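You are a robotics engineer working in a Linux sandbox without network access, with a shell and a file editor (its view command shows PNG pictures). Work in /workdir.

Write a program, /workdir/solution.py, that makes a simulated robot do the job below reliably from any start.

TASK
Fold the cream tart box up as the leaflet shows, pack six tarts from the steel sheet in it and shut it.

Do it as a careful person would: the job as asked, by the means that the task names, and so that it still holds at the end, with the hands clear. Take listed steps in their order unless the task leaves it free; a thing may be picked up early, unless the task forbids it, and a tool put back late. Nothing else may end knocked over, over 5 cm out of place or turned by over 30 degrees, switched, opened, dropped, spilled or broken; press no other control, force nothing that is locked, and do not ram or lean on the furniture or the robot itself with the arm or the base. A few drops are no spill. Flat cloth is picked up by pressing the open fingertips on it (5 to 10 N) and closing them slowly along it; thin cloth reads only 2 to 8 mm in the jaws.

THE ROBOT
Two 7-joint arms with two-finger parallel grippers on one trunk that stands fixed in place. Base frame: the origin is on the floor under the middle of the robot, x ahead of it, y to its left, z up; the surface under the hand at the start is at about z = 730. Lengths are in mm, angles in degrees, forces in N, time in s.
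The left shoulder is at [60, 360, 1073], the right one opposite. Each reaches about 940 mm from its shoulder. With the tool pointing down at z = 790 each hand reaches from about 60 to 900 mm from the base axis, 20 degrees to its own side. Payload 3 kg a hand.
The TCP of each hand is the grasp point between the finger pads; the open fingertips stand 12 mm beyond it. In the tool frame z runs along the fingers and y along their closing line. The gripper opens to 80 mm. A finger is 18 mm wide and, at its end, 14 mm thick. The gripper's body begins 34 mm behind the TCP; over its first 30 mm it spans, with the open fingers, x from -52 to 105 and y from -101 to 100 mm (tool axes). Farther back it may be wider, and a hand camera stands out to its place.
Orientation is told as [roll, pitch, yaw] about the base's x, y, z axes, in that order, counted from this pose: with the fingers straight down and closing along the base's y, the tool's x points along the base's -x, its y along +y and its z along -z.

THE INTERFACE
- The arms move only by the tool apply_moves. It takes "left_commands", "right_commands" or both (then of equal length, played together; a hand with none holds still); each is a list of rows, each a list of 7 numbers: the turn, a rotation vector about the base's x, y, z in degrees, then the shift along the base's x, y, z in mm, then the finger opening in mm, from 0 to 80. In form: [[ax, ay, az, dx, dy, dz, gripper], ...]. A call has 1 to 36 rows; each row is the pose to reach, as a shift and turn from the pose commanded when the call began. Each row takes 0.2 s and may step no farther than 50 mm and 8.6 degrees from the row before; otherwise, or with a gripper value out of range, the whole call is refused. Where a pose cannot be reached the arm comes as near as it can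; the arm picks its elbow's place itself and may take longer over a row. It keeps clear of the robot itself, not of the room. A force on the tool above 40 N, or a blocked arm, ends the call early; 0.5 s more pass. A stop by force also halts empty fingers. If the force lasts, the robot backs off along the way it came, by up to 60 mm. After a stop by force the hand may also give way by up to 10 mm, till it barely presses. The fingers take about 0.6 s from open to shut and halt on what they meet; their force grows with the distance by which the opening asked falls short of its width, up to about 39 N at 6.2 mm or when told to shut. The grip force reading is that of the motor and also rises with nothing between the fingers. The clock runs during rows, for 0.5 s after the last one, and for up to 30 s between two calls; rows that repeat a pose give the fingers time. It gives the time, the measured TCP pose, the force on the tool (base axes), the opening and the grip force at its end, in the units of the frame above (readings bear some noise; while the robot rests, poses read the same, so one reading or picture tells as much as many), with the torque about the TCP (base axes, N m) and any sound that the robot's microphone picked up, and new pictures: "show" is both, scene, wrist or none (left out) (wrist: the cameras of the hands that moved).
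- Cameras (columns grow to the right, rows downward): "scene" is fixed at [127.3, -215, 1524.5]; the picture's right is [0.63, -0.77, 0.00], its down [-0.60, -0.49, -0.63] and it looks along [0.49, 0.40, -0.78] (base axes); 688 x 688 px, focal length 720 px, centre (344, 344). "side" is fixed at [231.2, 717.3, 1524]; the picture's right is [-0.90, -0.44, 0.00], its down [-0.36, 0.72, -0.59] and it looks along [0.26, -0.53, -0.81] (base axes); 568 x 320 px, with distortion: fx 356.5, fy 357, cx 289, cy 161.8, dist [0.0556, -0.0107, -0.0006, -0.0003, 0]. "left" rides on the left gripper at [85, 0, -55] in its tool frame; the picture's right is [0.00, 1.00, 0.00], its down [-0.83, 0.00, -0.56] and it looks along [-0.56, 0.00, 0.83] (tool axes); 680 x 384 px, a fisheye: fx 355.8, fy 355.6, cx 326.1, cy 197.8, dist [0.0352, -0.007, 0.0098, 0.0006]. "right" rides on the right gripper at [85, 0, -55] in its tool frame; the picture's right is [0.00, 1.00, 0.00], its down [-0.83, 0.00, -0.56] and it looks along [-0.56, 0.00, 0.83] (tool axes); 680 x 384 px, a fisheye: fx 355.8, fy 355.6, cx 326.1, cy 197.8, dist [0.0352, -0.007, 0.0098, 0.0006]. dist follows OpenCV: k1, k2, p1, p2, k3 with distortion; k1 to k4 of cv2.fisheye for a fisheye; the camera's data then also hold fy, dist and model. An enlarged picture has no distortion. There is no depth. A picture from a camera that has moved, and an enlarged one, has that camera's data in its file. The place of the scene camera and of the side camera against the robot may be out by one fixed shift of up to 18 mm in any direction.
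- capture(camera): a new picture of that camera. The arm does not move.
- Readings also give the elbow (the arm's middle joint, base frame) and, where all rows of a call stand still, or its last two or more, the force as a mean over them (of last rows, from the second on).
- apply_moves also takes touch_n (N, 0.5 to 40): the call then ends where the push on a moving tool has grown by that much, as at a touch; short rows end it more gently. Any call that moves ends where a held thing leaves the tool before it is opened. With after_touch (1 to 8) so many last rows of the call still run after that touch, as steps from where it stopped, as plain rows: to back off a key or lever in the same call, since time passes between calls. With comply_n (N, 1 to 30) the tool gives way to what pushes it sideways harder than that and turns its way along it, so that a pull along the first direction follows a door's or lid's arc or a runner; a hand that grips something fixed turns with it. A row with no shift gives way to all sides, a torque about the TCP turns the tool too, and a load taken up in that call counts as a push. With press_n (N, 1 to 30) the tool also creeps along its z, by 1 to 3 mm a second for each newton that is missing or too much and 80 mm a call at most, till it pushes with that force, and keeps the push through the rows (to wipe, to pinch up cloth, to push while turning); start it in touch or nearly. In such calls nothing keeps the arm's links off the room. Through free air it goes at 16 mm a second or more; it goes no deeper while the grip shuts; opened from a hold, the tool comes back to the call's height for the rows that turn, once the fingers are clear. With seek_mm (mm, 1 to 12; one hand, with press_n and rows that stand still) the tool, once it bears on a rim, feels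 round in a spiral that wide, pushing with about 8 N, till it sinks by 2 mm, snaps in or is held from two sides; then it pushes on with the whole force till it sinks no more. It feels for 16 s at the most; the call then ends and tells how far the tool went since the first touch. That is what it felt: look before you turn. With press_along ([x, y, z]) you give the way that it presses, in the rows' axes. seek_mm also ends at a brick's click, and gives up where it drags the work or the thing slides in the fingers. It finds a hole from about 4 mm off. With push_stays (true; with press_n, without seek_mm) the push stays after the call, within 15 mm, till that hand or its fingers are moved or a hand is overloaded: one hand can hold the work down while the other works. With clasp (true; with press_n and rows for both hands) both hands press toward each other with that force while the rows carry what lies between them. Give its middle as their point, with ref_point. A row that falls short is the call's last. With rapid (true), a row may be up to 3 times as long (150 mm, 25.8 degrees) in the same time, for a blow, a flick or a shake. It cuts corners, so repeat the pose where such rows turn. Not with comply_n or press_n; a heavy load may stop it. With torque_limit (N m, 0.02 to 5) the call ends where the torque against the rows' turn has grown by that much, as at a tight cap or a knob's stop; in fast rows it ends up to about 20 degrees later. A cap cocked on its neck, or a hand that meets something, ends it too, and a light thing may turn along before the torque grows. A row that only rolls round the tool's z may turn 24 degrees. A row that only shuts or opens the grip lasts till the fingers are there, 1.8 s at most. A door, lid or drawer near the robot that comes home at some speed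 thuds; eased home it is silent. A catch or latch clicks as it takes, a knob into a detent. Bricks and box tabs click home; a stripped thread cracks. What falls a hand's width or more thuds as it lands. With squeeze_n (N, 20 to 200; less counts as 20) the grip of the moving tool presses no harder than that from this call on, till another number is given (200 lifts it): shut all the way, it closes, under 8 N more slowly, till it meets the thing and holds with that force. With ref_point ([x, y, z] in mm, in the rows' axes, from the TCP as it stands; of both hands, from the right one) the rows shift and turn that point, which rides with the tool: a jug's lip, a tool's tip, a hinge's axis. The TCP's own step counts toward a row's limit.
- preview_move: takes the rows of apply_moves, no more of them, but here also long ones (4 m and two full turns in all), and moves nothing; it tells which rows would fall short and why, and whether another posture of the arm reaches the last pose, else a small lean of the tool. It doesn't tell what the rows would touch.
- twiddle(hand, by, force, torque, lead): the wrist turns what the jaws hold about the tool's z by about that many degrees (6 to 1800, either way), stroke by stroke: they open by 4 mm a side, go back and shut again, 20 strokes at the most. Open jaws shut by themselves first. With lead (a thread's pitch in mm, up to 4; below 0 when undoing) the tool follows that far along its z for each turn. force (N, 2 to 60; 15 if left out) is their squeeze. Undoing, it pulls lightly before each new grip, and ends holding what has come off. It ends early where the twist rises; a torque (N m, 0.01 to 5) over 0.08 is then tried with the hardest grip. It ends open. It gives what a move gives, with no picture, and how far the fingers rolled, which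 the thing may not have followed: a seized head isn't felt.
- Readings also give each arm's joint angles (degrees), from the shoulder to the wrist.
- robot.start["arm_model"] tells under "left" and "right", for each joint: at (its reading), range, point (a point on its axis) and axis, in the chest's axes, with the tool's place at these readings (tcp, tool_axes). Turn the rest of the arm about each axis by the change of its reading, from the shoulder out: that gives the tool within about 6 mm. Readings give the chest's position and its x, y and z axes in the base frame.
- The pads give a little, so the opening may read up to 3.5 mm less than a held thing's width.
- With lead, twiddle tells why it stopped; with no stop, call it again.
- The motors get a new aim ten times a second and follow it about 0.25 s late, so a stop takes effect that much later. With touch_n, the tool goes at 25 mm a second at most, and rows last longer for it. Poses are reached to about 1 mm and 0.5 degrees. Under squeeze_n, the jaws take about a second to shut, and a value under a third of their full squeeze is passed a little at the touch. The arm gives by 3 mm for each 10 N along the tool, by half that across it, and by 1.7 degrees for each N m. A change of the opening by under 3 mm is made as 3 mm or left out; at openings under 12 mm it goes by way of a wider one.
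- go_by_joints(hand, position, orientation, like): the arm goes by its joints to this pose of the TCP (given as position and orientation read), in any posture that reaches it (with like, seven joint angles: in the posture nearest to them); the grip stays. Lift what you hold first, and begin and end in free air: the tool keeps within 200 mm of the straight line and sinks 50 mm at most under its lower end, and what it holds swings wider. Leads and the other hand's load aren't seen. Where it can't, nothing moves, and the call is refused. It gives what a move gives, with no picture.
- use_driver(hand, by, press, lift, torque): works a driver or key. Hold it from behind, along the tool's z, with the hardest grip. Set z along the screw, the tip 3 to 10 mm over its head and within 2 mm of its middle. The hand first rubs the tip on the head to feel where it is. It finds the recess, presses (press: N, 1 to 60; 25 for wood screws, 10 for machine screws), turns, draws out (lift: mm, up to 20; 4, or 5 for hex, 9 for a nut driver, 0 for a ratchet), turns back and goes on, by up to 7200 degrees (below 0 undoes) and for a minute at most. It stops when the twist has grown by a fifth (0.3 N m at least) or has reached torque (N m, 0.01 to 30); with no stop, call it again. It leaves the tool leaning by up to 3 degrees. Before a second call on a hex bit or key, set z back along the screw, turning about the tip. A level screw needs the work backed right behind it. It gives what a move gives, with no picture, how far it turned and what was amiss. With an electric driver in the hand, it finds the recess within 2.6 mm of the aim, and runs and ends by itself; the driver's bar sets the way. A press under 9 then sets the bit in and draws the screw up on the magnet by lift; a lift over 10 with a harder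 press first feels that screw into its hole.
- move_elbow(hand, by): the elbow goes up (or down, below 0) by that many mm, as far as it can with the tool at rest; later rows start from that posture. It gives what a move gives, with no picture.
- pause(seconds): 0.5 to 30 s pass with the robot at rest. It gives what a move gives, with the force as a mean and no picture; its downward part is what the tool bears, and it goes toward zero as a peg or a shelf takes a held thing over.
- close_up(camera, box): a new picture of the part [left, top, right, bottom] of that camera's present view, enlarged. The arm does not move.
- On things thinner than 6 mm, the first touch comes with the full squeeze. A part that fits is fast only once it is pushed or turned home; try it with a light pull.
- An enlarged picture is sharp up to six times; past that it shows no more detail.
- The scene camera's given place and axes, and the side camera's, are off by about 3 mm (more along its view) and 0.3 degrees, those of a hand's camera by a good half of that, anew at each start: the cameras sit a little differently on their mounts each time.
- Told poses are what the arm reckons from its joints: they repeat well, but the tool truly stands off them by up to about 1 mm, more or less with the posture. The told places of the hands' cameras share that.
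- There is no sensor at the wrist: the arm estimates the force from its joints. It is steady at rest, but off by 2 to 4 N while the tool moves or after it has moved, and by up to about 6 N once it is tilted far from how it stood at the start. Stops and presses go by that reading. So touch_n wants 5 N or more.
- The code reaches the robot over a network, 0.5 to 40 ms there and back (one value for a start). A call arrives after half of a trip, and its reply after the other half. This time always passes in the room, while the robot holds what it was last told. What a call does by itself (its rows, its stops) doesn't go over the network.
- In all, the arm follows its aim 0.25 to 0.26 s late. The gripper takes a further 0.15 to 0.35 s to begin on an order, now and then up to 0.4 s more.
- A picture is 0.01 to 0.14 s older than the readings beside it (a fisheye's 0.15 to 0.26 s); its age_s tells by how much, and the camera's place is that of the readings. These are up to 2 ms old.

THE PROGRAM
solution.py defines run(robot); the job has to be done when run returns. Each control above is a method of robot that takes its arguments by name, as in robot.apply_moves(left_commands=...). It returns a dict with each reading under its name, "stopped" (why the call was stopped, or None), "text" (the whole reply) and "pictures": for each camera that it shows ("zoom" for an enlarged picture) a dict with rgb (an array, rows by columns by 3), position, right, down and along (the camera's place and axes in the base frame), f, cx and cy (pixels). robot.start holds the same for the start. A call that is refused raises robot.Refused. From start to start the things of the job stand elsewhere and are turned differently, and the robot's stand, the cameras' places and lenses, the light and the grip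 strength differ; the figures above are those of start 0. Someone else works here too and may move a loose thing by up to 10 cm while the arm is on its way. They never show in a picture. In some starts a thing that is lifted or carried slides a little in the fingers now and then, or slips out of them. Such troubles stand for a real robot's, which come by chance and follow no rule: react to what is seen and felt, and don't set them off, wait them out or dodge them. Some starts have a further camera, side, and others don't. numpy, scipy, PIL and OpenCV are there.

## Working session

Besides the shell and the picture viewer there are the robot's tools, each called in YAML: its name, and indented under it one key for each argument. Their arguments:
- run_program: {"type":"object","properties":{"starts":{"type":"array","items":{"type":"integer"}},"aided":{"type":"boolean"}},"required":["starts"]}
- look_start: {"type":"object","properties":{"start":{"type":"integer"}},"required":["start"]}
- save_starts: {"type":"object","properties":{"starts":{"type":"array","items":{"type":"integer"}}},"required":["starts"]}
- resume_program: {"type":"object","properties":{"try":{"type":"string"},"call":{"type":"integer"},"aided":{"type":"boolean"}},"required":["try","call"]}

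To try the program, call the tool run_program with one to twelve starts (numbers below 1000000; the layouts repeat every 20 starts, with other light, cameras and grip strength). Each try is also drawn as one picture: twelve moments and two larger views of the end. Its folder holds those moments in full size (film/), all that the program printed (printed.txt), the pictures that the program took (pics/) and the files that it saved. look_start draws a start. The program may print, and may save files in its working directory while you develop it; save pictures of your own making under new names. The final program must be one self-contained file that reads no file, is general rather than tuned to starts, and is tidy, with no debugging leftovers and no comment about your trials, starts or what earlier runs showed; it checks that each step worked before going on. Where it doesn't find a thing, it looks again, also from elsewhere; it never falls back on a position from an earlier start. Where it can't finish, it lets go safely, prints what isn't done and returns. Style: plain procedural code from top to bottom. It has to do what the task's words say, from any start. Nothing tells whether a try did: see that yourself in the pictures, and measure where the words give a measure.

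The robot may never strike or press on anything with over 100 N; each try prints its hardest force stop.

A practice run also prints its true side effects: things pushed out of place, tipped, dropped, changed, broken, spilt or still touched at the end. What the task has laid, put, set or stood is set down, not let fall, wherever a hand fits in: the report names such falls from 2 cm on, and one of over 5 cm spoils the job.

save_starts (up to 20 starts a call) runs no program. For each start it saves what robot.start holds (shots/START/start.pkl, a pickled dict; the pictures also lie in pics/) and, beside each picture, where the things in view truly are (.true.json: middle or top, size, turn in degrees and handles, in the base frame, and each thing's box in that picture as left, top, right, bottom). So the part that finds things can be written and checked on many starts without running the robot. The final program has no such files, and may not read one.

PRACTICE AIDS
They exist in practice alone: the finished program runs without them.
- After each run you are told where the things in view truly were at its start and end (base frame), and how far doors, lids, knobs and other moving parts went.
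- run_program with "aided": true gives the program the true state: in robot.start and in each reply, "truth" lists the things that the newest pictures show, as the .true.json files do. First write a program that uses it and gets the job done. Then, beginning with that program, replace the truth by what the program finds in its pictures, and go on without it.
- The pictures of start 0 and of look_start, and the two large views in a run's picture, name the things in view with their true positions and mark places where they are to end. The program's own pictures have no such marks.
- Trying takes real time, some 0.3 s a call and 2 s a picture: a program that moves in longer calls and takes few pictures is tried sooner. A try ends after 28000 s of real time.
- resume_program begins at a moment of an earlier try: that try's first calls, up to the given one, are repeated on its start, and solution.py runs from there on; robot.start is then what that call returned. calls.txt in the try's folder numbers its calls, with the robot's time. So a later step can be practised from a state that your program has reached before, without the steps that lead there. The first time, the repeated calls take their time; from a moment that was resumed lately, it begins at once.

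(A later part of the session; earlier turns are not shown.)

```bash
cd /workdir && cat src/b_vision.py
```

```text
# ---------------------------------------------------------------- the box as hinged panels

def band(half_width, y0, y1):
    return [(-half_width, y0), (half_width, y0), (half_width, y1), (-half_width, y1)]


def blank_panels():
    """Each panel of the flat blank: its parent, a point of its crease, the way out from it, its outline."""
    panels = {
        'base': (None, (0, 0), X, band(91.5, -76.5, 76.5)),
        'front wall': ('base', (0, -76.5), -Y, band(92.8, -121.7, -76.5)),
        'wall top': ('front wall', (0, -121.7), -Y, band(88.5, -128.4, -121.7)),
        'inner wall': ('wall top', (0, -128.4), -Y, [(-88.5, -128.4), (88.5, -128.4), (85.7, -170.2), (-85.7, -170.2)]),
        'back wall': ('base', (0, 76.5), Y, band(91.5, 76.5, 121.5)),
        'lid': ('back wall', (0, 121.5), Y, band(87.5, 121.5, 264.5)),
        'tuck': ('lid', (0, 264.5), Y, [(-82.2, 264.5), (82.2, 264.5), (70.5, 301.2), (-70.5, 301.2)]),
    }
    for hand, s in SIDE.items():
        def mirrored(outline):
            return [(s * x, y) for x, y in outline]
        side = hand + ' side'
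        panels[side] = ('base', (s * 91.5, 0), s * X, mirrored([(91.5, -73.5), (136.4, -73.5), (136.4, 73.5), (91.5, 73.5)]))
        panels[hand + ' back ear'] = (side, (0, 73.5), Y, mirrored(
            [(94.8, 73.5), (134.4, 73.5), (134.4, 106), (124, 126.1), (94.8, 126.1)]))
        panels[hand + ' front ear'] = (side, (0, -73.5), -Y, mirrored(
            [(94.8, -73.5), (134.4, -73.5), (134.4, -111), (123.5, -130.6), (94.8, -130.6)]))
        panels[hand + ' wing'] = ('lid', (s * 86.6, 0), s * X, mirrored(
            [(86.6, 127), (98, 133), (108, 142), (117, 155), (123.7, 169), (123.7, 244), (86.6, 258.5)]))
        panels[hand + ' tab'] = ('inner wall', (0, -170.2), -Y, mirrored([(33, -170.2), (67, -170.2), (66, -173.1), (34, -173.1)]))
    return panels


PANELS = blank_panels()
SLABS = {name: np.array([(x, y, z) for z in (0, CARD) for x, y in panel[3]]) for name, panel in PANELS.items()}
PLACE = ['x', 'y', 'yaw']


def panel_frames(box):
    """For each panel, the turn and shift that take it from the flat blank into the base frame."""
    frames = {None: (rot(Z, box['yaw']), np.array([box['x'], box['y'], TABLE]))}
    for name, (parent, crease, out, _) in PANELS.items():
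        turn, shift = frames[parent]
        if box.get(name):
            pivot = np.array([*crease, CARD / 2])
            fold = rot([out[1], -out[0], 0], box[name])
            turn, shift = turn @ fold, shift + turn @ (pivot - fold @ pivot)
        frames[name] = turn, shift
    return frames


def panel_corners(box):
    frames = panel_frames(box)
    return {name: slab @ frames[name][0].T + frames[name][1] for name, slab in SLABS.items()}


# ---------------------------------------------------------------- pictures

FOCAL = 356.0
SIZE = (920, 520)
CENTRE = np.array(SIZE) / 2
CARD_WARMTH = 0.45


def straightened(picture):
    """A fisheye picture as a pinhole camera would take it, and where it has content."""
    u, v = np.meshgrid((np.arange(SIZE[0]) - CENTRE[0]) / FOCAL, (np.arange(SIZE[1]) - CENTRE[1]) / FOCAL)
    radius = np.hypot(u, v) + 1e-9
    angle = np.arctan(radius)
    scale = angle * np.polyval([*picture['dist'][3::-1], 1], angle ** 2) / radius
    column = (picture['cx'] + picture['f'] * u * scale).astype(np.float32)
    row = (picture['cy'] + picture['fy'] * v * scale).astype(np.float32)
    height, width = picture['rgb'].shape[:2]
    image = cv2.remap(picture['rgb'].astype(np.float32), column, row, cv2.INTER_LINEAR)
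    return image, (column > 1) & (row > 1) & (column < width - 2) & (row < height - 2)


def view_of(hand, picture):
    """A picture as warmth: 0 on the mat, about 0.6 on grey, 1 on card and over 2 on pastry."""
    image, seen = straightened(picture)
    red, _, blue = cv2.split(cv2.GaussianBlur(image, (0, 0), 0.7) + 3)
    ratio = np.log(red / blue)
    lit = np.sort(ratio[seen & (blue > 45)])
    bluest = lit[len(lit) // 50]
    level = float(np.median(lit[lit < bluest + 0.1]))
    if hand not in S['mat'] or level < S['mat'][hand] + 0.06:
        S['mat'][hand] = level
    level = S['mat'][hand]
    warmth = np.where(seen & (red + blue > 30), (ratio - level) / CARD_WARMTH, 0.6).astype(np.float32)
    return {'hand': hand, 'warmth': warmth, 'seen': seen, 'bright': red + blue,
            'blueness': blue - red * np.float32(np.exp(-level - CARD_WARMTH)),
            'mat': warmth < 0.3, 'card': (warmth > 0.85) & (warmth < 1.6),
            'position': np.array(picture['position'], float),
            'axes': np.array([picture['right'], picture['down'], picture['along']], float).T}


def snap(hand):
    return view_of(hand, S['robot'].capture(camera=hand)['pictures'][hand])


def camera(view, mount=None):
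    """Place and axes of a view's camera, corrected for how it sits on its mount."""
    mount = S['mount'][view['hand']] if mount is None else mount
    return (view['position'] + view['axes'] @ mount[:3],
            view['axes'] @ Rotation.from_rotvec(np.radians(mount[3:6])).as_matrix())


def project(place, points):
    local = (points - place[0]) @ place[1]
    return CENTRE + FOCAL * local[..., :2] / np.maximum(local[..., 2:], 15)


def sample(image, pixels, outside):
    pixels = np.clip(pixels, -9, 9999).astype(np.float32)
    return cv2.remap(image, pixels[..., 0], pixels[..., 1], cv2.INTER_LINEAR, borderValue=outside)


def filled(polygons, size):
    mask = np.zeros(size[::-1], np.uint8)
    for polygon in polygons:
        cv2.fillConvexPoly(mask, cv2.convexHull(np.round(polygon * 8).astype(np.int32)), 1, shift=3)
    return mask


# ---------------------------------------------------------------- fitting the box to pictures

def outline_points(view, box):
    """Points of the model's outer outline in a view: their panels, flat places, pixels and outward normals."""
    place = camera(view)
    pixels = {name: project(place, corners) for name, corners in panel_corners(box).items()}
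    covered = filled(pixels.values(), SIZE).astype(np.float32)
    frames = panel_frames(box)
    owners, flat, spots, normals = [], [], [], []
    for index, (name, corners) in enumerate(pixels.items()):
        hull = cv2.convexHull(corners.astype(np.float32), returnPoints=False)[:, 0]
        for i, j in zip(hull, np.roll(hull, -1)):
            along = corners[j] - corners[i]
            count = int(min(np.linalg.norm(along), 900) / 5)
            if count:
                points = SLABS[name][i] + (np.arange(count)[:, None] + 0.5) / count * (SLABS[name][j] - SLABS[name][i])
                normal = unit([along[1], -along[0]])
                owners += [index] * count
                flat.append(points)
                spots.append(project(place, points @ frames[name][0].T + frames[name][1]))
                normals += [normal * np.sign(normal @ (corners[i] - corners.mean(0)))] * count
    if not owners:
        return np.zeros(0, int), np.zeros((0, 3)), np.zeros((0, 2)), np.zeros((0, 2))
    flat, spots, normals = np.vstack(flat), np.vstack(spots), np.array(normals)
    beyond = spots[:, None] + normals[:, None] * np.array([2.0, 4.0, 6.0])[:, None]
    keep = (sample(covered, beyond, 1).max(1) < 0.5) & (sample(view['seen'].astype(np.float32), beyond, 0).min(1) > 0.9)
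    return np.array(owners)[keep], flat[keep], spots[keep], normals[keep]


def edge_matches(view, box, reach):
    """For each outline point, the nearest place along its normal where card gives way to mat."""
    owners, flat, spots, normals = outline_points(view, box)
    if not len(owners):
        return owners, flat, spots, normals
    steps = np.arange(-reach - 4, reach + 4.1, 0.5)
    pixels = spots[:, None] + normals[:, None] * steps[:, None]
    warmth, blueness = sample(view['warmth'], pixels, 0.6), sample(view['blueness'], pixels, 0)
    k = np.arange(8, len(steps) - 9)
    half = (blueness[:, k + 6] + blueness[:, k + 8]) / 4
    inside = np.maximum(warmth[:, k - 5], warmth[:, k - 8])
    crossing = ((blueness[:, k] < half) & (blueness[:, k + 1] >= half) & (inside > 0.8) & (inside < 1.7)
                & (warmth[:, k + 6] < 0.35) & (warmth[:, k + 8] < 0.3))
    best = np.where(crossing, abs(steps[k]), np.inf).argmin(1)
    rows = np.arange(len(best))
    low, high = blueness[rows, k[best]], blueness[rows, k[best] + 1]
    offset = steps[k[best]] + 0.5 * (half[rows, best] - low) / np.maximum(high - low, 1e-3)
    found = crossing[rows, best]
    return owners[found], flat[found], (spots + normals * offset[:, None])[found], normals[found]


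def edge_errors(box, views, matches, mounts):
    frames = panel_frames(box)
    turns = np.array([frames[name][0] for name in PANELS])
    shifts = np.array([frames[name][1] for name in PANELS])
    errors = []
    for view, (owners, flat, edges, normals) in zip(views, matches):
        mount = mounts[view['hand']]
        pixels = project(camera(view, mount), np.einsum('nij,nj->ni', turns[owners], flat) + shifts[owners])
        errors.append(((edges - pixels) * normals).sum(1) - mount[6])
    return np.concatenate(errors)


def fit(views, box, hinges=(), reaches=(16, 8, 4, 3)):
    """The box's place and the named hinge angles that suit the outlines best.

    Also gives the number of outline points that agree and how far the place may be off, in mm.
    """
    names = PLACE + list(hinges)
    first = np.array([box.get(name, 0.0) for name in names], float)
    leeway = np.array([15, 15, 8] + [12] * len(hinges), float)
    bound = np.array([200, 200, 60] + [14] * len(hinges), float)
    values = first
    for reach in reaches:
        matches = [edge_matches(view, {**box, **dict(zip(names, values))}, reach) for view in views]

        def misfit(v):
            return np.r_[edge_errors({**box, **dict(zip(names, v))}, views, matches, S['mount']), (v - first) / leeway]

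        result = least_squares(misfit, values, bounds=(first - bound, first + bound), loss='cauchy', f_scale=reach / 4, max_nfev=12)
        values = result.x
    spread = np.sqrt(abs(np.diag(np.linalg.pinv(result.jac.T @ result.jac))))
    agreeing = int((abs(result.fun[:-len(names)]) < 1.5).sum())
    return {**box, **dict(zip(names, values.tolist()))}, agreeing, float(np.linalg.norm(spread[:3] * [1, 1, 2.5]))


def calibrate(views, box):
    """Find the mounts of both hand cameras together with the place of the flat blank."""
    leeway = np.tile([2, 2, 2, 0.25, 0.25, 0.25, 1], 2)
    values = np.r_[[box[name] for name in PLACE], S['mount']['left'], S['mount']['right']]
    for reach in (8, 4, 3):
        matches = [edge_matches(view, box, reach) for view in views]

        def misfit(v):
            mounts = {'left': v[3:10], 'right': v[10:]}
            return np.r_[edge_errors(dict(zip(PLACE, v)), views, matches, mounts), 3 * v[3:] / leeway]

        values = least_squares(misfit, values, loss='soft_l1', f_scale=reach / 4, max_nfev=12).x
        box = dict(zip(PLACE, values.tolist()))
        S['mount'] = {'left': values[3:10], 'right': values[10:]}
    return box


# ---------------------------------------------------------------- the table from above

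CELL = 4.0
GRID = np.stack(np.meshgrid(np.arange(100, 1100, CELL), np.arange(-480, 1000, CELL), indexing='ij'), -1)


def from_above(view, key, places=GRID, height=0.0, outside=0.0):
    points = np.concatenate([places, np.full(places.shape[:-1] + (1,), TABLE + height)], -1)
    place = camera(view)
    ahead = (points - place[0]) @ place[1][:, 2] > 15
    return np.where(ahead, sample(view[key].astype(np.float32), project(place, points), outside), outside)


def correlate(image, kernel):
    return cv2.filter2D(image.astype(np.float32), -1, kernel.astype(np.float32), borderType=cv2.BORDER_CONSTANT)


def search(views, box, yaws):
    """The place where the box's shadow on the table covers most card and has most mat around it."""
    maps = [(from_above(view, 'card'), from_above(view, 'mat')) for view in views]
    best = (-np.inf, box)
    for yaw in yaws:
        corners = panel_corners({**box, 'yaw': yaw}).values()
        score = 0
        for view, (card, mat) in zip(views, maps):
            eye = camera(view)[0]
            shadows = [eye + (c - eye) * (eye[2] - TABLE) / np.maximum(eye[2] - c[:, 2:], 40) for c in corners]
            shape = filled([((s[:, :2] - [box['x'], box['y']]) / CELL + 90)[:, ::-1] for s in shadows], (181, 181))
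            ring = cv2.dilate(shape, np.ones((7, 7), np.uint8)) - shape
            score = score + correlate(card, shape - 3.0 * ring) + correlate(mat, 3.0 * ring - 2.0 * shape)
        if score.max() > best[0]:
            x, y = GRID[np.unravel_index(score.argmax(), score.shape)]
            best = score.max(), {**box, 'x': x, 'y': y, 'yaw': float(yaw)}
    return best[1]


def over_table(view, pixels):
    """Whether pixels look at the table rather than past its edge, where the floor may have the colour of card."""
    eye, axes = camera(view)
    rays = (pixels - CENTRE) / FOCAL @ axes.T[:2] + axes[:, 2]
    return eye[0] + rays[..., 0] * (TABLE - eye[2]) / np.minimum(rays[..., 2], -1e-3) > S.get('edge', 0) + 12


def contradiction(views, box):
    """The share of the model's outline that the pictures clearly show to be elsewhere."""
    wrong = right = 0
    for view in views:
        _, _, spots, normals = outline_points(view, box)
        if len(spots):
            inner, outer = sample(view['warmth'], spots[:, None] + normals[:, None] * [[-4], [4]], 0.6).T
            wrong += ((inner < 0.3) | ((outer > 0.95) & (outer < 1.5) & over_table(view, spots))).sum()
            right += ((inner > 0.8) & (outer < 0.3)).sum()
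    return wrong / max(wrong + right, 1)


def scan_hinges(views, box, choices):
    """Of several sets of hinge angles, the first that covers about as much card and as little mat as any."""
    pixels = np.indices(SIZE).T
    worth = [(view['card'] & over_table(view, pixels)) - 2.0 * view['mat'] for view in views]
    scores = []
    for choice in choices:
        corners = panel_corners({**box, **choice}).values()
        scores.append(sum((filled([project(camera(view), c) for c in corners], SIZE) * w).sum()
                          for view, w in zip(views, worth)))
    return {**box, **choices[int(np.argmax(np.array(scores) > max(scores) - 150))]}


def find_tarts(view, height=22.5):
    """The middles of the round pastry tops in a view. Tops that touch are told apart by their cores."""
    places = view['position'][:2] - 400 + np.indices((800, 800)).transpose(1, 2, 0)
    pastry = (from_above(view, 'warmth', places, height) > 1.75).astype(np.uint8)
    pastry = cv2.morphologyEx(pastry, cv2.MORPH_CLOSE, np.ones((3, 3), np.uint8))
    outlines = cv2.findContours(pastry, cv2.RETR_LIST, cv2.CHAIN_APPROX_NONE)[0]
    cv2.drawContours(pastry, [outline for outline in outlines if cv2.contourArea(outline) < 300], -1, 1, cv2.FILLED)
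    cores = (cv2.distanceTransform(pastry, cv2.DIST_L2, 5) > 13).astype(np.uint8)
    points, tarts = places[pastry > 0], []
    for core in cv2.findContours(cores, cv2.RETR_EXTERNAL, cv2.CHAIN_APPROX_NONE)[0]:
        (column, row), radius = cv2.minEnclosingCircle(core)
        distances = np.linalg.norm(points - places[round(row), round(column)], axis=1)
        if 3 < radius < 14 and (distances < 19).sum() > 960 and (abs(distances - 27) < 2).sum() < 380:
            tarts.append(points[distances < 24].mean(0))
    return tarts


def read_table(views):
    """Find the table's near edge, the wall to the left and the leaflet's foot from where the mat shows."""
    mat = np.max([from_above(view, 'mat') for view in views], 0) > 0.9
    mat = cv2.morphologyEx(mat.astype(np.uint8), cv2.MORPH_OPEN, np.ones((3, 3), np.uint8)) > 0
    columns, rows = mat.sum(0) > 25, mat.sum(1) > 25
    if not columns.any() or not rows.any():
        raise Trouble('the mat is not in view')
    S['edge'] = np.percentile(GRID[mat.argmax(0)[columns], 0, 0], 25) - CELL / 2
    S['wall'] = max(620, np.percentile(GRID[0, -1 - mat[:, ::-1].argmax(1)[rows], 1], 90))
    blank = filled([((c[:, :2] - GRID[0, 0]) / CELL)[:, ::-1] for c in panel_corners(S['box']).values()], mat.shape[::-1])
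    known = cv2.dilate(blank, np.ones((3, 3), np.uint8)) > 0
    known |= sheet_distance(np.dstack([GRID, np.full(mat.shape, TABLE)])) < 4
    seen = np.max([from_above(view, 'seen') for view in views], 0) > 0.9
    evidence = np.where(mat | known, 1.0, -1.0 * seen) * (GRID[..., 0] > S['edge'] + 150)
    offsets = (np.indices((141, 141)).transpose(1, 2, 0) - 70) * CELL
    best = -np.inf
    for yaw in np.arange(-40, 41, 2.0):
        depth, across = offsets @ [cos(yaw), sin(yaw)], abs(offsets @ [-sin(yaw), cos(yaw)])
        stand = (depth > 0) & (depth < 40) & (across < 210)
        around = (depth > -40) & (depth < 40) & (across < 250) & ~stand
        score = correlate(evidence, around - 1.5 * stand)
        if score.max() > best:
            best = score.max()
            S['leaflet'] = (*GRID[np.unravel_index(score.argmax(), score.shape)], yaw)
```

```bash
cd /workdir && cat src/z_dev.py dev.py armm.py off.py lg.sh sm.sh fn.sh ed.py t6.py
```

```text
# ---- development harness
import json, time, traceback
np.set_printoptions(precision=1, suppress=True, linewidth=200)
RESUME = None
LAST = 99
D = {'T': {}, 'n': 0, 'tarts': [], 'fmax': 0}
TN = {'lid flap': 'tuck'}
def log(*a):
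    with open('log.txt', 'a') as f: print('%4d %5.0f' % (D['n'], S['reply'].get('time', 0)), *a, file=f)
def note(r):
    ts = r.get('truth') or []
    for t in ts:
        n = t['name'].replace('cream tart box ', '')
        n = n.replace('left', 'R').replace('right', 'left').replace('R', 'right').replace('lid wing', 'wing'); n = TN.get(n, n)
        D['T'][n] = t
    if any(t['name'] == 'tart' for t in ts): D['tarts'] = [t['centre'] for t in ts if t['name'] == 'tart']
class Spy:
    def __init__(s, r): s.r = r; s.start = r.start; s.Refused = r.Refused
    def __getattr__(s, k):
        def f(**kw):
            r = getattr(s.r, k)(**kw); D['n'] += 1; note(r)
            if k == 'apply_moves':
                ls = [l[:150] for l in r['text'].split('\n') if 'short by' in l or 'sound' in l or 'heard' in l]
                if ls or r['stopped']: log('   !!', (r['stopped'] or '')[:150], ls)
                with open('moves.txt', 'a') as o:
                    print(D['n'], '%.1f' % r['time'], [x.name for x in traceback.extract_stack() if x.name not in ('f', 'w', 'move_both', 'move', 'work')][-1], end=' ', file=o)
                    if 'box' in S:
                        keep = S['reply']; S['reply'] = r
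                        for h in HANDS:
                            p, A = measured(h); print(h[0].upper() + ('*' if h + '_commands' in kw else ''), to_box(p + A @ TIP), 'F', box_force(h), 'g%.1f/%.1f' % (r[h + '_finger_gap'], r[h + '_finger_force']), 'sw %.0f ey %.0f' % (forearm_swing(h), r[h + '_elbow'][1]), end=' | ', file=o)
                        S['reply'] = keep
                    print(file=o)
            return r
        return f
def short(n): return ''.join(w[0] for w in n.split()) if ' ' in n else n
def boxstr(b): return '(%.1f %.1f %.1f) ' % (b['x'], b['y'], b['yaw']) + ' '.join('%s=%.0f' % (short(k), v) for k, v in b.items() if k not in PLACE and abs(v) > 0.5)
def truthstr():
    t = D['T'].get('cream tart box')
    if not t: return ''
    return 'TRUE (%d %d %d t%d) ' % (*t['centre'][:2], t['yaw'], t['tilt']) + ' '.join('%s=%.0f' % (short(k), v['now']) for k, v in D['T'].items() if abs(v.get('now', 0)) > 0.5)
def wrap(name, before=None, after=None):
    g = globals()[name]
    def w(*a, **k):
        if before: before(*a, **k)
        r = g(*a, **k)
        if after: after(r, *a, **k)
        return r
    w.__name__ = name; globals()[name] = w
wrap('fit', after=lambda r, *a, **k: D.update(fit=r))
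wrap('contradiction', after=lambda r, views, box: log('     fit', boxstr({k: box[k] for k in PLACE}), 'n %d spread %.2f contra %.2f' % (D['fit'][1], D['fit'][2], r)))
wrap('locate', after=lambda r, *a, **k: log('  located', 'moved %.1f' % r, boxstr(S['box']), '|', truthstr()))
wrap('survey', after=lambda r: log('  survey', boxstr(S['box']), truthstr(), 'edge', S['edge'], 'wall', S['wall'], 'leaflet', np.array(S['leaflet']), np.array(S['sheet'][0]), np.array(S['sheet'][1]), S['mount']))
wrap('confirm_place', after=lambda r, *a, **k: log('     fit hover %.1f' % distance_moved(D['fit'][0], S['box'])))
wrap('slide', before=lambda g: log('  slide to', g))
wrap('carry', before=lambda g, h: log('  carry to', g))
wrap('make_room', after=lambda r, st, la, y: log('  room %.0f %.0f' % (work_margin(st, [box_place()])[0], step_margin(st, y, [box_place()])[0])))
wrap('push_edge', after=lambda r, h, p, o: log('  pushed', r, box_force(h).round()))
wrap('look_at_tarts', after=lambda r: log('  tarts in', [to_box([*t, 730])[:2].round().tolist() for t in r[0]], 'out', [t.round().tolist() for t in r[1]], 'TRUE', D['tarts']))
_print = print
def print(*a, **k):
    if 'file' not in k: log('PRINT', *[str(x)[:200] for x in a])
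    _print(*a, **k)
_steps = steps
def plain(v):
    if isinstance(v, dict): return {k: plain(x) for k, x in v.items()}
    if isinstance(v, (list, tuple, np.ndarray)): return [plain(x) for x in v]
    return v.item() if isinstance(v, np.generic) else v
def steps():
    for i, st in enumerate(_steps()):
        if (RESUME and i < RESUME['step']) or i > LAST: continue
        log('STEP', i, st[0].__name__, st[1]['name'] if len(st) > 1 and isinstance(st[1], dict) else '')
        with open('state.jsonl', 'a') as f: _print(json.dumps({'step': i, 'call': D['n'], 'S': plain({k: v for k, v in S.items() if k not in ('robot', 'reply', 'aim', 'views')})}), file=f)
        yield st
_begin = begin
def begin(robot):
    robot = Spy(robot); note(robot.start)
    if not RESUME: return _begin(robot)
    S['clicks'] = 0; S['pinning'] = None; S.update(RESUME['S']); D['n'] = RESUME['call']; S.update(robot=robot, reply=robot.start, chest=np.array(S['chest']))
    for k in ('mount', 'shoulder'): S[k] = {h: np.array(v) for h, v in S[k].items()}
    S['aim'] = {h: measured(h) + (min(80, robot.start[h + '_finger_gap']),) for h in HANDS}
_work = work
def tracing(names, least=6, cam='right', every=1, when=lambda: True):
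    global work
    def work(hand, poses, **k):
        if len(poses) < least or not when(): return _work(hand, poses, **k)
        for i in range(0, len(poses), every):
            _work(hand, poses[i:i + every], **k)
            S['robot'].capture(camera=cam)
            p, A = measured(hand)
            log(' tr', hand[0], to_box(p + A @ TIP), 'F', box_force(hand).round(), ' '.join('%s=%.0f' % (short(n), D['T'][n]['now']) for n in names if n in D['T']))
wrap('free_spot', after=lambda r, i: log('  spot', np.array(r)))
wrap('tart_is_held', after=lambda r: log('     fit held', r) if r else log('  NOT HELD', D['tarts']))
#!/usr/bin/env python3
"""dev.py [last] | dev.py RUN STEP [last]: build solution.py with the harness"""
import sys,glob,json,py_compile
s=''.join(open(f).read() for f in sorted(glob.glob('/workdir/src/[a-g]_*.py')))+open('/workdir/src/z_dev.py').read()
a=sys.argv[1:]
if len(a)>=2:
    d=glob.glob('/workdir/runs/'+a[0]+'*')[0]
    st=[j for j in map(json.loads,open(d+'/state.jsonl')) if j['step']==int(a[1])][0]
    s=s.replace('RESUME = None','RESUME = '+repr(st)); print(d.split('/')[-1],'call',st['call']); a=a[2:]
if a: s=s.replace('LAST = 99','LAST = '+a[0])
open('/workdir/solution.py','w').write(s); py_compile.compile('/workdir/solution.py',doraise=True)
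from off import *
import collections,re
DATA=[]
for f in sorted(glob.glob('runs/101*/guard.json')):
    j=json.load(open(f))
    for o in j['out']: o['run']=f[14:17]; o['arms']=j['arms']; o['chest']=j['chest']; DATA.append(o)
def frames(o,hand):
    m=o['arms'][hand]; q=o['q'][hand]
    P=np.array(list(m['point'])+[m['tcp']],float); A=np.array(m['axis'],float); T=np.array(m['tool_axes'],float).T
    for i in range(7):
        R=rot(A[i],q[i]-m['at'][i]); P[i+1:]=(P[i+1:]-P[i])@R.T+P[i]; A[i+1:]=A[i+1:]@R.T; T=R@T
    P+=o['chest']
    return dict(S=P[0],U=P[2],E=P[3],J=P[5],W=P[7]+T@WRIST,tcp=P[7],T=T,a6=A[5],a5=A[4]*(-1 if hand=='left' else 1),a4=A[3])
for o in DATA:
    o['F']={h:frames(o,h) for h in HANDS}; w=o['why']
    o['k']='free' if not w else 'guard' if 'other arm' in w else 'body' if "robot's body" in w else 'force' if 'force' in w else 'blocked' if 'blocked' in w else 'limit'
import glob,json,time,sys,os
import numpy as np
from PIL import Image
from cam import load
np.set_printoptions(precision=2,suppress=True,linewidth=220)
for f in sorted(glob.glob('/workdir/src/[a-g]_*.py')): exec(compile(open(f).read(),f,'exec'))
def reset():
    S.clear(); S.update(mat={},mount={h:np.zeros(7) for h in HANDS},shoulder={'left':np.array([60,360,1073.]),'right':np.array([60,-360,1073.])})
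def views_in(d):
    out=[]
    for f in sorted(glob.glob(d+'/pics/*.png'),key=lambda f:int(os.path.basename(f).split('_')[0])):
        h=os.path.basename(f)[:-4].split('_')[1]
        if h in HANDS:
            c=load(f); v=view_of(h,c); v['file']=f; v['pic']=c; out.append(v)
    return out
def draw(v,box,reach=4):
    im=straightened(v['pic'])[0].astype(np.uint8).copy()
    for p in outline_points(v,box)[2]: cv2.circle(im,tuple(int(round(x)) for x in p),1,(255,0,0),-1)
    for p in edge_matches(v,box,reach)[2]: cv2.circle(im,tuple(int(round(x)) for x in p),1,(0,255,0),-1)
    return im
def sheet(ims,cols,name='pics/m.png',scale=1):
    ims=[cv2.resize(i,None,fx=scale,fy=scale,interpolation=cv2.INTER_AREA) for i in ims]
    ims+=[ims[0]*0]*(-len(ims)%cols)
    Image.fromarray(np.vstack([np.hstack(ims[i:i+cols]) for i in range(0,len(ims),cols)])).save(name)
def state(d,step=-1):
    reset(); L=[json.loads(l) for l in open(d+'/state.jsonl')]
    st=(L[-1] if step<0 else [l for l in L if l['step']==step][0])['S']
    S.update(st)
    for k in ('mount','shoulder'): S[k]={h:np.array(v) for h,v in st[k].items()}
    S['chest']=np.array(S['chest'])
def pics(d,nums):
    out=[]
    for n in nums:
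        f=glob.glob(d+'/pics/%03d_*.png'%n)[0]; h=os.path.basename(f)[:-4].split('_')[1]
        c=load(f); v=view_of(h,c); v['file']=f; v['pic']=c; out.append(v)
    return out
def last(d,k=2):
    return pics(d,sorted(int(os.path.basename(f)[:3]) for f in glob.glob(d+'/pics/*.png'))[-k:])
def verdict(v,box):
    im=straightened(v['pic'])[0].astype(np.uint8).copy()
    _,_,spots,normals=outline_points(v,box)
    if len(spots):
      inner,outer=sample(v['warmth'],spots[:,None]+normals[:,None]*[[-4],[4]],0.6).T
      for p,i,o in zip(spots,inner,outer):
        c=(255,0,0) if i<0.3 else (255,0,255) if 0.95<o<1.5 else (0,255,0) if i>0.8 and o<0.3 else (255,255,0)
        cv2.circle(im,tuple(int(round(x)) for x in p),2,c,-1)
    return im[20:500,110:810]
def at_call(d,call,k=2):
    caps=[int(c[0]) for c in (l.split() for l in open(d+'/calls.txt')) if c[-1]=='capture']
    nums=sorted(int(os.path.basename(f).split('_')[0]) for f in glob.glob(d+'/pics/*.png'))
    n=len(nums)-len(caps)+sum(c<=call for c in caps)
    return pics(d,nums[n-k:n])
#!/bin/bash
# lg.sh RUN [width] [fromstep]
for d in runs/$1*; do echo "== $d"; python3 - $d ${2:-190} ${3:-0} <<'PY'
import sys,re
d,w,s=sys.argv[1],int(sys.argv[2]),int(sys.argv[3]); on=s==0; last={}
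for l in open(d+'/log.txt'):
    if ' STEP ' in l: on=int(l.split()[3])>=s
    if '     fit' in l or '  room ' in l or '!! stopped' in l: continue
    l=re.sub(r"\{'left': array.*",'',l); l=re.sub(r' \(the readings are from.*|; the commanded pose.*|out of reach, approached as far as the arm can','',l)
    if ' located ' in l:
        a,_,b=l.partition('|'); out=[]
        for k,part in (('m',a),('t',b)):
            def keep(m):
                key=k+m.group(1); v=int(m.group(2)); old=last.get(key,0)
                if abs(v-old)<3: return ''
                last[key]=v; return m.group(0)
            out.append(re.sub(r' (\w+)=(-?\d+)',keep,part.rstrip('\n')))
        l='|'.join(out).replace('located moved','loc').replace('TRUE ','').replace(' t0)',')')
    if on: print(re.sub(r' +',' ',l.rstrip())[:w])
PY
done
#!/bin/bash
# sm.sh RUN: troubles and counts per step
for d in runs/$1*; do python3 - $d <<'PY'
import sys,re
d=sys.argv[1]; out=[]; cur=None
for l in open(d+'/log.txt'):
    w=l.split()
    if ' STEP ' in l: cur=[w[3],w[0],0,[]]; out.append(cur)
    elif cur is None: continue
    elif ' located ' in l: cur[2]+=1
    elif ' slide to' in l or ' carry to' in l: cur[2]-=1; cur[3].append('mv')
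    elif 'packed and shut' in l: cur[3].append('DONE t=%s'%w[1])
    elif 'left the tool' in l and 'PRINT' not in l: cur[3].append(w[0]+':loss')
    elif 'PRINT' in l: cur[3].append(w[0]+':'+re.sub(r'stopped in row \d+ |the force on the tool passed its limit at| \(the readings.*|; the comm.*|Trouble: ','',l.split('PRINT ')[1].strip())[:60])
    elif 'would meet' in l: cur[3].append(w[0]+':guard')
    elif 'thud' in l: cur[3].append(w[0]+':thud')
    elif 'NOT HELD' in l: cur[3].append(w[0]+':notheld')
for o in out:
    seen={}
    for x in o[3]:
        k=x.split(':',1)[-1]; seen.setdefault(k,[x,0])[1]+=1
    o[3]=[x+('*%d'%n if n>1 else '') for x,n in seen.values()]
print(d[5:],' '.join('[%s@%s%s %s]'%(s,c,' x%d'%n if n>1 else '',', '.join(t)) for s,c,n,t in out if [x for x in t if not x.startswith('mv')] or (n>1 and s!='12') or n>7))
PY
done
m () 
{ 
    awk -v a=$2 -v b=$3 '$1>=a && $1<=b' runs/$1/moves.txt | sed -e 's/  */ /g' -e 's/\[ /[/g' | cut -c1-170;
    echo
}
import re
def sub(f,a,b,n=1):
    s=open(f).read(); assert s.count(a)>=1,(f,a); open(f,'w').write(s.replace(a,b) if n==0 else s.replace(a,b,n))
def between(f,a,b,new):
    s=open(f).read(); i=s.index(a); j=s.index(b,i) if b else len(s); open(f,'w').write(s[:i]+new+s[j:])
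A,B,C,Dl,E,F,G,Zd=['/workdir/src/'+x for x in ('a_motion.py','b_vision.py','c_plan.py','d_look.py','e_fold.py','f_pack.py','g_run.py','z_dev.py')]
exec(open('off.py').read())
import pickle
L=pickle.load(open('layouts.pkl','rb'))
def why(st,p):
    P=p[None]; c=[('box',box_margin(P)[0])]
    for i,s in enumerate(st):
        c+=[(f'{h[0]}{i}',hand_margin(h,q,P)[0]) for h,q in s.items()]
        if len(s)==2: c+=[(f'arms{i}',arms_margin(s,P)[0])]
    return ' '.join('%s:%.0f'%kv for kv in sorted(c,key=lambda kv:kv[1])[:3])
for s,l in L.items():
    reset(); S.update(l); S['sheet top']=26; S['wall']=724 if s==24 else S['wall']; print(s,'edge',S['edge'],'leaflet',np.array(S['leaflet']),box_place())
    walls=[flap_stances(p) for p in SIDES]+[ear_stances(p) for p in EARS]+[front_stances()]
    lid=back_stances()+pack_stances()+shut_stances()
    J=[(p['name'],walls[i],sum(walls[i+1:],[]),WALL_YAWS,{p['name']:80}) for i,p in enumerate(SIDES+EARS)]+[('front',walls[6],[],WALL_YAWS,LOCKED_FRONT)]
    J+=[(p['name'],flap_stances(p),flap_stances(WINGS[1]),WING_YAWS,{p['name']:90}) for p in WINGS]+[('tuck',flap_stances(TUCK),lid,LID_YAWS,{'tuck':65}),('back',back_stances(),lid,LID_YAWS,{'back wall':35}),('pack',pack_stances(),lid,LID_YAWS,{}),('shut',shut_stances(),[],LID_YAWS,{})]
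    for name,st,later,yaws,upd in J:
        if name=='shut': S['sheet top']=10
        t=time.time(); goal,best=best_place(st,later,yaws); room=step_margin(st,yaws,[box_place()])[0]
        if not(room>=min(best-5,4)):
            S['box']={**S['box'],**dict(zip(PLACE,goal))}; print('   %-16s room %.0f -> %s %.0f %.1fs  %s'%(name,room,goal,best,time.time()-t,why(st,goal)),'apart %.0f'%min([wrists_apart(q,[goal])[0] for q in st if len(q)==2]+[99]))
        elif room<4: print('   %-16s stays %.0f'%(name,room))
        S['box']={**S['box'],**upd}
```

```bash
cd /workdir && ls runs | tail -22 && ./lg.sh 100_start49 200 13; ./lg.sh 100_start57 200 13;  ./lg.sh 100_start50 200 13
```

```text
099_start40
099_start42
099_start43
099_start46
099_start47
099_start53
100_start44
100_start45
100_start48
100_start49
100_start50
100_start51
100_start52
100_start54
100_start55
100_start56
100_start57
100_start58
101_start100
101_start120
101_start60
101_start80
== runs/100_start49
 526 972 STEP 13 do_lid
 549 1025 loc 4.6 (448.2 236.1 10.8) lw=94 tuck=53 bw=52 lid=52 | (449 235 11) bw=90 lbe=90 lid=52 rbe=90 tuck=53
 557 1041 PRINT Trouble: stopped in row 6 (left hand): the force on the tool passed its limit at 40 N
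 561 1047 loc 1.2 (448.8 235.3 11.0) | (450 234 11) rbe=87
 569 1064 PRINT Trouble: stopped in row 6 (left hand): the force on the tool passed its limit at 40 N
 573 1069 loc 2.1 (450.0 233.7 10.9) | (451 232 11) lbe=87
 581 1086 PRINT Trouble: stopped in row 6 (left hand): the force on the tool passed its limit at 42 N
 585 1091 loc 2.6 (451.4 232.0 10.7) rw=87 | (452 231 11)
 593 1107 PRINT Trouble: stopped in row 3 (left hand): the force on the tool passed its limit at 40 N
 598 1114 loc 1.6 (452.5 230.9 10.8) lw=90 | (453 229 10) lw=89
 606 1131 PRINT Trouble: stopped in row 8 (left hand): the force on the tool passed its limit at 43 N
 610 1136 loc 1.4 (453.6 230.3 10.7) | (454 229 11) rw=88
 611 1138 PRINT Not done: the lid is not shut
== runs/100_start57
 481 902 STEP 13 do_lid
 503 953 loc 4.9 (569.5 90.5 8.9) tuck=55 bw=53 lid=51 | (570 90 9) bw=90 lbe=90 rbe=90 tuck=54 lid=52
 511 969 PRINT Trouble: stopped in row 6 (left hand): the force on the tool passed its limit at 42 N
 515 975 loc 5.7 (572.1 87.9 8.1) | (572 88 8) lbe=87
 523 991 PRINT Trouble: stopped in row 6 (left hand): the force on the tool passed its limit at 40 N
 528 998 loc 3.5 (574.1 85.6 7.9) | (574 86 8)
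 536 1015 PRINT Trouble: stopped in row 8 (left hand): the force on the tool passed its limit at 40 N
 540 1021 loc 2.5 (575.4 84.1 7.7) | (576 84 8) rw=88
 548 1037 PRINT Trouble: stopped in row 6 (left hand): the force on the tool passed its limit at 40 N
 553 1044 loc 3.9 (577.8 82.0 7.4) | (578 82 8) rbe=87 lw=89
 561 1060 PRINT Trouble: stopped in row 7 (left hand): the force on the tool passed its limit at 40 N
 566 1068 loc 2.1 (579.1 81.2 7.3) lw=88 | (579 82 7)
 567 1070 PRINT Not done: the lid is not shut
== runs/100_start50
 524 967 STEP 13 do_lid
 540 1000 PRINT Trouble: stopped in row 7 (left hand): the force on the tool passed its limit at 41 N
 544 1006 loc 7.2 (429.9 243.5 9.5) bw=49 lid=43 | (430 243 10) bw=82 lbe=89 lid=42 rbe=89
 568 1059 loc 1.8 (430.1 244.7 9.2) bw=87 lid=91 | (431 244 10) bw=87 lid=95 tuck=84
 568 1059 PRINT The box is folded, packed and shut.
```

```bash
cd /workdir && . fn.sh; m 100_start49 526 558; m 100_start50 524 568
```

```text
527 976.8 go L* [0.3 246.3 205.7] F [-0.9 0.8 0. ] g60.0/0.0 sw -11 ey 353 | R* [0.2 -78.6 74.4] F [2.2 -0.5 -0.1] g60.3/0.0 sw -43 ey -216 | 
530 978.0 shut_lid L [0.2 246.2 205.7] F [-0.9 0.7 0. ] g60.0/0.1 sw -11 ey 353 | R* [-0.3 -77.1 56.3] F [0.3 -1.6 0.9] g60.3/0.0 sw -44 ey -212 | 
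531 980.3 shut_lid L [0.1 246.3 205.9] F [-0.7 0.6 -0.2] g60.0/0.0 sw -11 ey 353 | R* [-0.2 -77.2 49. ] F [-0.8 -2. 9.1] g60.6/0.6 sw -44 ey -212 | 
532 982.3 shut_lid L* [-0.4 246.4 76.8] F [-0.9 2.6 1.3] g60.0/0.0 sw -28 ey 399 | R [-0.2 -77.3 48.9] F [-0.9 -1.6 9.2] g60.6/0.1 sw -44 ey -212 | 
533 987.4 shut_lid L* [-0.2 18.5 146.3] F [-1.7 1.6 0.6] g60.0/0.4 sw -26 ey 337 | R [0. -77.5 48.8] F [-0.9 -2.1 9.9] g60.6/0.6 sw -44 ey -212 | 
534 990.9 shut_lid L* [0. 41.7 81.5] F [-1.3 0.2 3.3] g60.0/0.1 sw -51 ey 351 | R [0.5 -77.7 48.2] F [0. -2.5 9.1] g60.3/0.0 sw -44 ey -212 | 
535 993.0 shut_lid L [-0.1 42. 81. ] F [-0.5 0.5 2. ] g60.0/0.0 sw -51 ey 351 | R* [-0.2 -112.6 68.6] F [2.5 -3. 0.7] g60.3/0.1 sw -32 ey -203 | 
536 995.1 shut_lid L* [0.2 33.2 67.7] F [-1.2 0. 2.2] g60.0/0.0 sw -55 ey 350 | R [0.1 -112.9 68.4] F [2.2 -3.5 -0.3] g60.3/0.1 sw -32 ey -203 | 
537 996.2 shut_lid L [0.1 33.4 67.6] F [-0.9 -0.4 2.6] g60.0/0.1 sw -55 ey 350 | R* [0.1 -96.8 70.4] F [0.9 -1.6 -0.9] g60.3/0.1 sw -25 ey -182 | 
538 999.0 shut_lid L [0.2 35.3 71.3] F [-3.5 5.3 13. ] g60.0/0.1 sw -54 ey 351 | R* [-0.1 -64.4 68. ] F [0.3 -4.4 -4.5] g60.3/0.0 sw -23 ey -167 | 
539 1001.5 shut_lid L* [0.8 32.2 65.5] F [-2.9 2.3 19.3] g60.0/0.0 sw -56 ey 350 | R* [-0.3 -67.2 54.6] F [2. -4.2 -4.5] g60.3/0.2 sw -25 ey -162 | 
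540 1003.2 shut_lid L [0.7 31.8 64.3] F [-1.4 1.7 13.9] g60.0/0.1 sw -56 ey 350 | R* [-0.1 -88.1 58.3] F [0.8 -3.1 -3. ] g60.3/0.0 sw -25 ey -174 | 
541 1004.8 shut_lid L [0.4 31.4 60.4] F [0.7 0.7 2.7] g60.0/0.0 sw -57 ey 351 | R* [0. -169.8 110.3] F [0.4 -0.4 0.3] g60.3/0.0 sw -5 ey -187 | 
542 1006.7 shut_lid L* [-0. 29.4 53.4] F [-4.9 0.7 19.4] g60.0/0.1 sw -59 ey 351 | R [-0.2 -170. 110.2] F [0.3 0. 0. ] g60.3/0.0 sw -5 ey -187 | 
544 1019.1 shut_lid L* [-0.2 29. 62.4] F [-1.2 0.8 0.8] g60.0/0.1 sw -57 ey 350 | R [0.1 -169.9 110. ] F [0. 0.1 -0.5] g60.3/0.1 sw -5 ey -187 | 
545 1020.7 shut_lid L* [-0.8 29.4 151.4] F [-1.8 0.1 0.4] g60.0/0.8 sw -37 ey 341 | R [0.3 -170. 109.9] F [1. 1.1 -0.9] g60.3/0.0 sw -5 ey -187 | 
546 1024.0 go L* [27.5 202.4 280.4] F [-0.2 -0.5 0.9] g80.0/0.1 sw -6 ey 311 | R* [-22.8 -63.4 279.9] F [1.7 -1.3 0.1] g80.0/0.0 sw -3 ey -197 | 
550 1029.2 go L* [0.4 246.4 206.3] F [0.1 -0. 1.2] g60.0/0.0 sw -7 ey 374 | R* [0.2 -77.7 75.2] F [0.2 -3.5 -1.1] g60.0/0.1 sw -50 ey -184 | 
553 1030.4 shut_lid L [0.2 246.4 206.4] F [0.1 0.4 1.2] g60.0/0.0 sw -7 ey 374 | R* [-0.4 -78.3 55.5] F [0.1 -1. 1.2] g60.0/0.0 sw -52 ey -177 | 
554 1032.7 shut_lid L [0.1 246.3 206.5] F [0. 0.2 1.2] g60.0/0.2 sw -7 ey 374 | R* [0.1 -77.8 47.9] F [-1.4 -2.9 10.2] g60.0/0.0 sw -53 ey -175 | 
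555 1034.5 shut_lid L* [-0.4 246.2 76.1] F [-1.5 0.4 0.9] g60.0/0.1 sw -30 ey 390 | R [0.2 -77.8 47.9] F [-2.1 -3.4 11.1] g60.0/0.1 sw -53 ey -175 | 
556 1039.6 shut_lid L* [0.2 19.4 148.1] F [-1.6 3.9 5.3] g60.0/0.3 sw -24 ey 346 | R [0.6 -78.3 47.8] F [1. -2.7 8.5] g60.0/0.1 sw -53 ey -175 | 
557 1041.3 shut_lid L* [2.6 20.9 135.8] F [-0. 0.9 3.5] g60.0/0.1 sw -31 ey 343 | R [0.6 -78.2 48.4] F [2.4 -2.5 0.3] g60.0/0.0 sw -53 ey -175 | 
558 1043.4 let_go L* [2.4 20.8 135. ] F [-0.7 0.8 1. ] g60.0/0.1 sw -31 ey 343 | R* [0.6 -78.8 88.4] F [4. -1.7 -1.5] g60.0/0.0 sw -48 ey -187 | 

525 970.9 go L* [-0.2 246.1 205.8] F [0. 0.9 -0.1] g60.0/0.0 sw -8 ey 357 | R* [-0.1 -78.2 74.9] F [0.6 -0.5 2.8] g60.1/0.0 sw -45 ey -209 | 
528 972.1 shut_lid L [-0.2 246. 205.9] F [0. 0.9 -0.1] g60.0/0.1 sw -8 ey 357 | R* [0.6 -78.7 55.8] F [0.7 -1.3 2.7] g60.1/0.1 sw -47 ey -206 | 
529 974.5 shut_lid L [-0.4 245.9 206. ] F [0.1 0.9 -0.1] g60.0/0.1 sw -8 ey 357 | R* [0.3 -77.6 47.7] F [-1.2 -2.8 14. ] g60.2/0.8 sw -48 ey -205 | 
530 976.2 shut_lid L* [-0.1 246.2 76. ] F [-1.1 -0.4 2.6] g60.0/0.1 sw -28 ey 400 | R [0.3 -77.6 47.6] F [-2.6 -3.3 14.8] g60.2/0.7 sw -48 ey -205 | 
531 981.3 shut_lid L* [0.3 18.4 145.4] F [-0.8 2.6 0.3] g60.0/0.2 sw -27 ey 340 | R [0.5 -77.6 47.6] F [-1.4 -2.7 13.8] g60.2/0.6 sw -48 ey -205 | 
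532 984.9 shut_lid L* [0.3 41.5 80.8] F [-0.6 -0.7 3.4] g60.0/0.0 sw -52 ey 348 | R [0.6 -77.8 47.4] F [-0.8 -2.9 13. ] g60.2/0.9 sw -48 ey -205 | 
533 986.8 shut_lid L [0.3 41.7 80.3] F [-0.4 -0.1 1.9] g60.0/0.0 sw -52 ey 348 | R* [0.4 -113.5 68.5] F [0.1 -0.6 1.8] g60.1/0.2 sw -35 ey -196 | 
534 988.9 shut_lid L* [0.2 33.3 67.8] F [1.6 1.1 3.5] g59.9/0.0 sw -56 ey 346 | R [0.4 -113.5 68.2] F [0.1 -0.7 1.5] g60.1/0.1 sw -35 ey -196 | 
535 990.0 shut_lid L [0.1 33.3 67.7] F [1.8 -0.1 3.5] g59.9/0.1 sw -56 ey 346 | R* [0.7 -97.1 69.3] F [0.3 -1.7 2.4] g60.1/0.0 sw -27 ey -175 | 
536 992.8 shut_lid L [0.4 34.9 70.8] F [-3.3 5.2 13.6] g59.9/0.0 sw -55 ey 347 | R* [-0.1 -65.8 66.8] F [0.1 -5.3 -2.1] g60.1/0.0 sw -25 ey -159 | 
537 995.3 shut_lid L* [0.8 31.4 61.4] F [-1.4 3.2 7.7] g60.0/0.0 sw -58 ey 345 | R* [0.6 -67.6 56. ] F [-0.1 -3.8 1.7] g60.1/0.0 sw -26 ey -158 | 
538 997.0 shut_lid L [0.8 31. 61.4] F [-1.1 2.4 7. ] g60.0/0.0 sw -58 ey 345 | R* [-0.2 -88.4 58.6] F [0.6 -0.7 2.5] g60.1/0.0 sw -26 ey -169 | 
539 998.6 shut_lid L [0.8 31. 61.3] F [-0.9 2.3 7.3] g60.0/0.1 sw -58 ey 345 | R* [-0.4 -171. 109.7] F [0.3 -1.3 1.2] g60.1/0.0 sw -6 ey -183 | 
540 1000.5 shut_lid L* [1.2 30.5 61.1] F [-0.7 0.5 2.6] g59.9/0.0 sw -58 ey 345 | R [0.7 -170.8 109.7] F [-0. -0.1 1. ] g60.1/0.0 sw -6 ey -183 | 
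541 1002.4 let_go L* [0.6 31.2 89.1] F [-0.6 0.5 0.3] g60.0/0.0 sw -50 ey 345 | R* [0.4 -170.5 109.7] F [0.3 -0.4 1.8] g60.1/0.0 sw -6 ey -182 | 
542 1005.7 go L* [24.3 202.3 279.1] F [1. -0.7 0.5] g80.0/0.1 sw -4 ey 319 | R* [-20. -64. 280.] F [-0.3 -1.8 0.6] g80.0/0.1 sw -3 ey -195 | 
545 1009.6 go L* [0.3 246.3 206.3] F [-1.3 0.4 1.3] g59.8/0.0 sw -9 ey 355 | R* [-0.5 -77.9 74.6] F [-0. -1.8 2.3] g60.0/0.1 sw -54 ey -176 | 
548 1010.7 shut_lid L [0.2 246.1 206.4] F [-1.6 0.4 1.5] g59.8/0.0 sw -9 ey 355 | R* [-0.4 -77.5 56.9] F [0.4 -1.6 3.5] g60.0/0.0 sw -56 ey -172 | 
549 1013.1 shut_lid L [0.1 246.1 206.5] F [-1.4 0.5 1.4] g59.8/0.0 sw -9 ey 355 | R* [0.8 -77.7 47.7] F [-2.7 -4.1 11.6] g60.0/0.1 sw -57 ey -170 | 
550 1014.8 shut_lid L* [-0. 246.2 75.6] F [0.3 -0.6 2.1] g59.8/0.1 sw -28 ey 399 | R [1.3 -77.6 47.7] F [-1.5 -2.1 10.8] g60.1/0.3 sw -57 ey -170 | 
551 1019.9 shut_lid L* [0.1 18.2 145.7] F [-0.9 2.1 1. ] g59.8/0.0 sw -27 ey 338 | R [1.4 -77.8 47.5] F [-1.4 -2.1 10.3] g60.1/0.4 sw -57 ey -170 | 
552 1023.5 shut_lid L* [0.4 42.5 81.5] F [-0.1 -0.9 8. ] g59.8/0.1 sw -52 ey 347 | R [1.4 -78.1 47.2] F [-1.5 -4.1 11.9] g60.0/0.0 sw -57 ey -170 | 
553 1025.4 shut_lid L [0.4 42. 80. ] F [0.6 -1.5 -0.1] g59.8/0.0 sw -52 ey 347 | R* [0.4 -113.1 68.7] F [1.2 -1. 2.4] g60.0/0.1 sw -43 ey -172 | 
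554 1027.5 shut_lid L* [0.3 32.8 67.6] F [0.6 -0.7 4. ] g59.8/0.3 sw -56 ey 345 | R [0.3 -112.9 68.7] F [-0.1 -0.4 2.1] g60.0/0.0 sw -43 ey -172 | 
555 1028.6 shut_lid L [0.3 32.9 67.4] F [0.6 -0.8 3.1] g59.6/0.1 sw -56 ey 345 | R* [0.4 -97.1 70.2] F [0.7 -1.1 1.6] g60.0/0.0 sw -35 ey -156 | 
556 1031.4 shut_lid L [0.5 33.9 68.2] F [-0.8 1.5 5.8] g59.8/0.0 sw -56 ey 345 | R* [-0.1 -64. 70.1] F [0.4 -4.2 1.4] g60.0/0.1 sw -33 ey -143 | 
557 1033.9 shut_lid L* [0.8 30.7 61. ] F [-2. 3.5 6.2] g59.8/0.1 sw -58 ey 344 | R* [0.9 -67.1 55.8] F [0.1 -3.7 2.1] g60.0/0.2 sw -34 ey -138 | 
558 1035.6 shut_lid L [0.8 30.6 60.6] F [-0.8 2.4 4.3] g59.8/0.0 sw -58 ey 344 | R* [0.1 -89.1 59.9] F [0.2 -0. 2. ] g60.0/0.0 sw -35 ey -149 | 
559 1037.1 shut_lid L [0.8 30.5 60.1] F [-0.8 2.1 4. ] g59.8/0.1 sw -59 ey 344 | R* [0.3 -170.2 110.1] F [1.5 -0.5 0.9] g60.0/0.1 sw -13 ey -168 | 
560 1039.0 shut_lid L* [0.7 28.6 50.1] F [-1.2 -0.1 7.4] g59.8/0.1 sw -62 ey 344 | R [0.3 -170.4 110.3] F [0.5 -1.4 0.6] g60.0/0.0 sw -13 ey -168 | 
562 1051.5 shut_lid L* [0.4 28.8 61.3] F [-1. -1.6 -1. ] g59.8/0.0 sw -58 ey 344 | R [0.4 -170.3 110.2] F [0.3 -1.5 0.7] g60.0/0.1 sw -13 ey -168 | 
563 1053.0 shut_lid L* [-0.7 28.7 152.3] F [-0.2 -0.6 -0.9] g59.8/0.1 sw -36 ey 344 | R [0.3 -170.4 110.3] F [-0.7 -1.6 0.2] g60.0/0.1 sw -13 ey -168 | 
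564 1056.3 go L* [23.1 147.4 279.9] F [-0.6 -1. 0.1] g79.7/0.1 sw -7 ey 312 | R* [-21.7 -119.2 280.4] F [-0.7 -1.9 0.8] g80.0/0.2 sw -5 ey -223 | 
```

```bash
cd /workdir && ls runs/100_start49 runs/100_start49/film; ls runs/100_start49/pics | tail -30 | tr '\n' ' '
```

```text
runs/100_start49:
calls.txt
film
film.png
log.txt
moves.txt
pics
printed.txt
solution.py
state.jsonl

runs/100_start49/film:
00_0s.png
01_40s.png
02_93s.png
03_120s.png
04_186s.png
05_269s.png
06_374s.png
07_524s.png
08_731s.png
09_855s.png
10_1002s.png
11_1139s.png
616_right.json 616_right.png 625_left.json 625_left.png 626_right.json 626_right.png 628_left.json 628_left.png 629_right.json 629_right.png 637_left.json 637_left.png 638_right.json 638_right.png 640_left.json 640_left.png 641_right.json 641_right.png 651_left.json 651_left.png 652_right.json 652_right.png 654_left.json 654_left.png 655_right.json 655_right.png 663_left.json 663_left.png 664_right.json 664_right.png 
```

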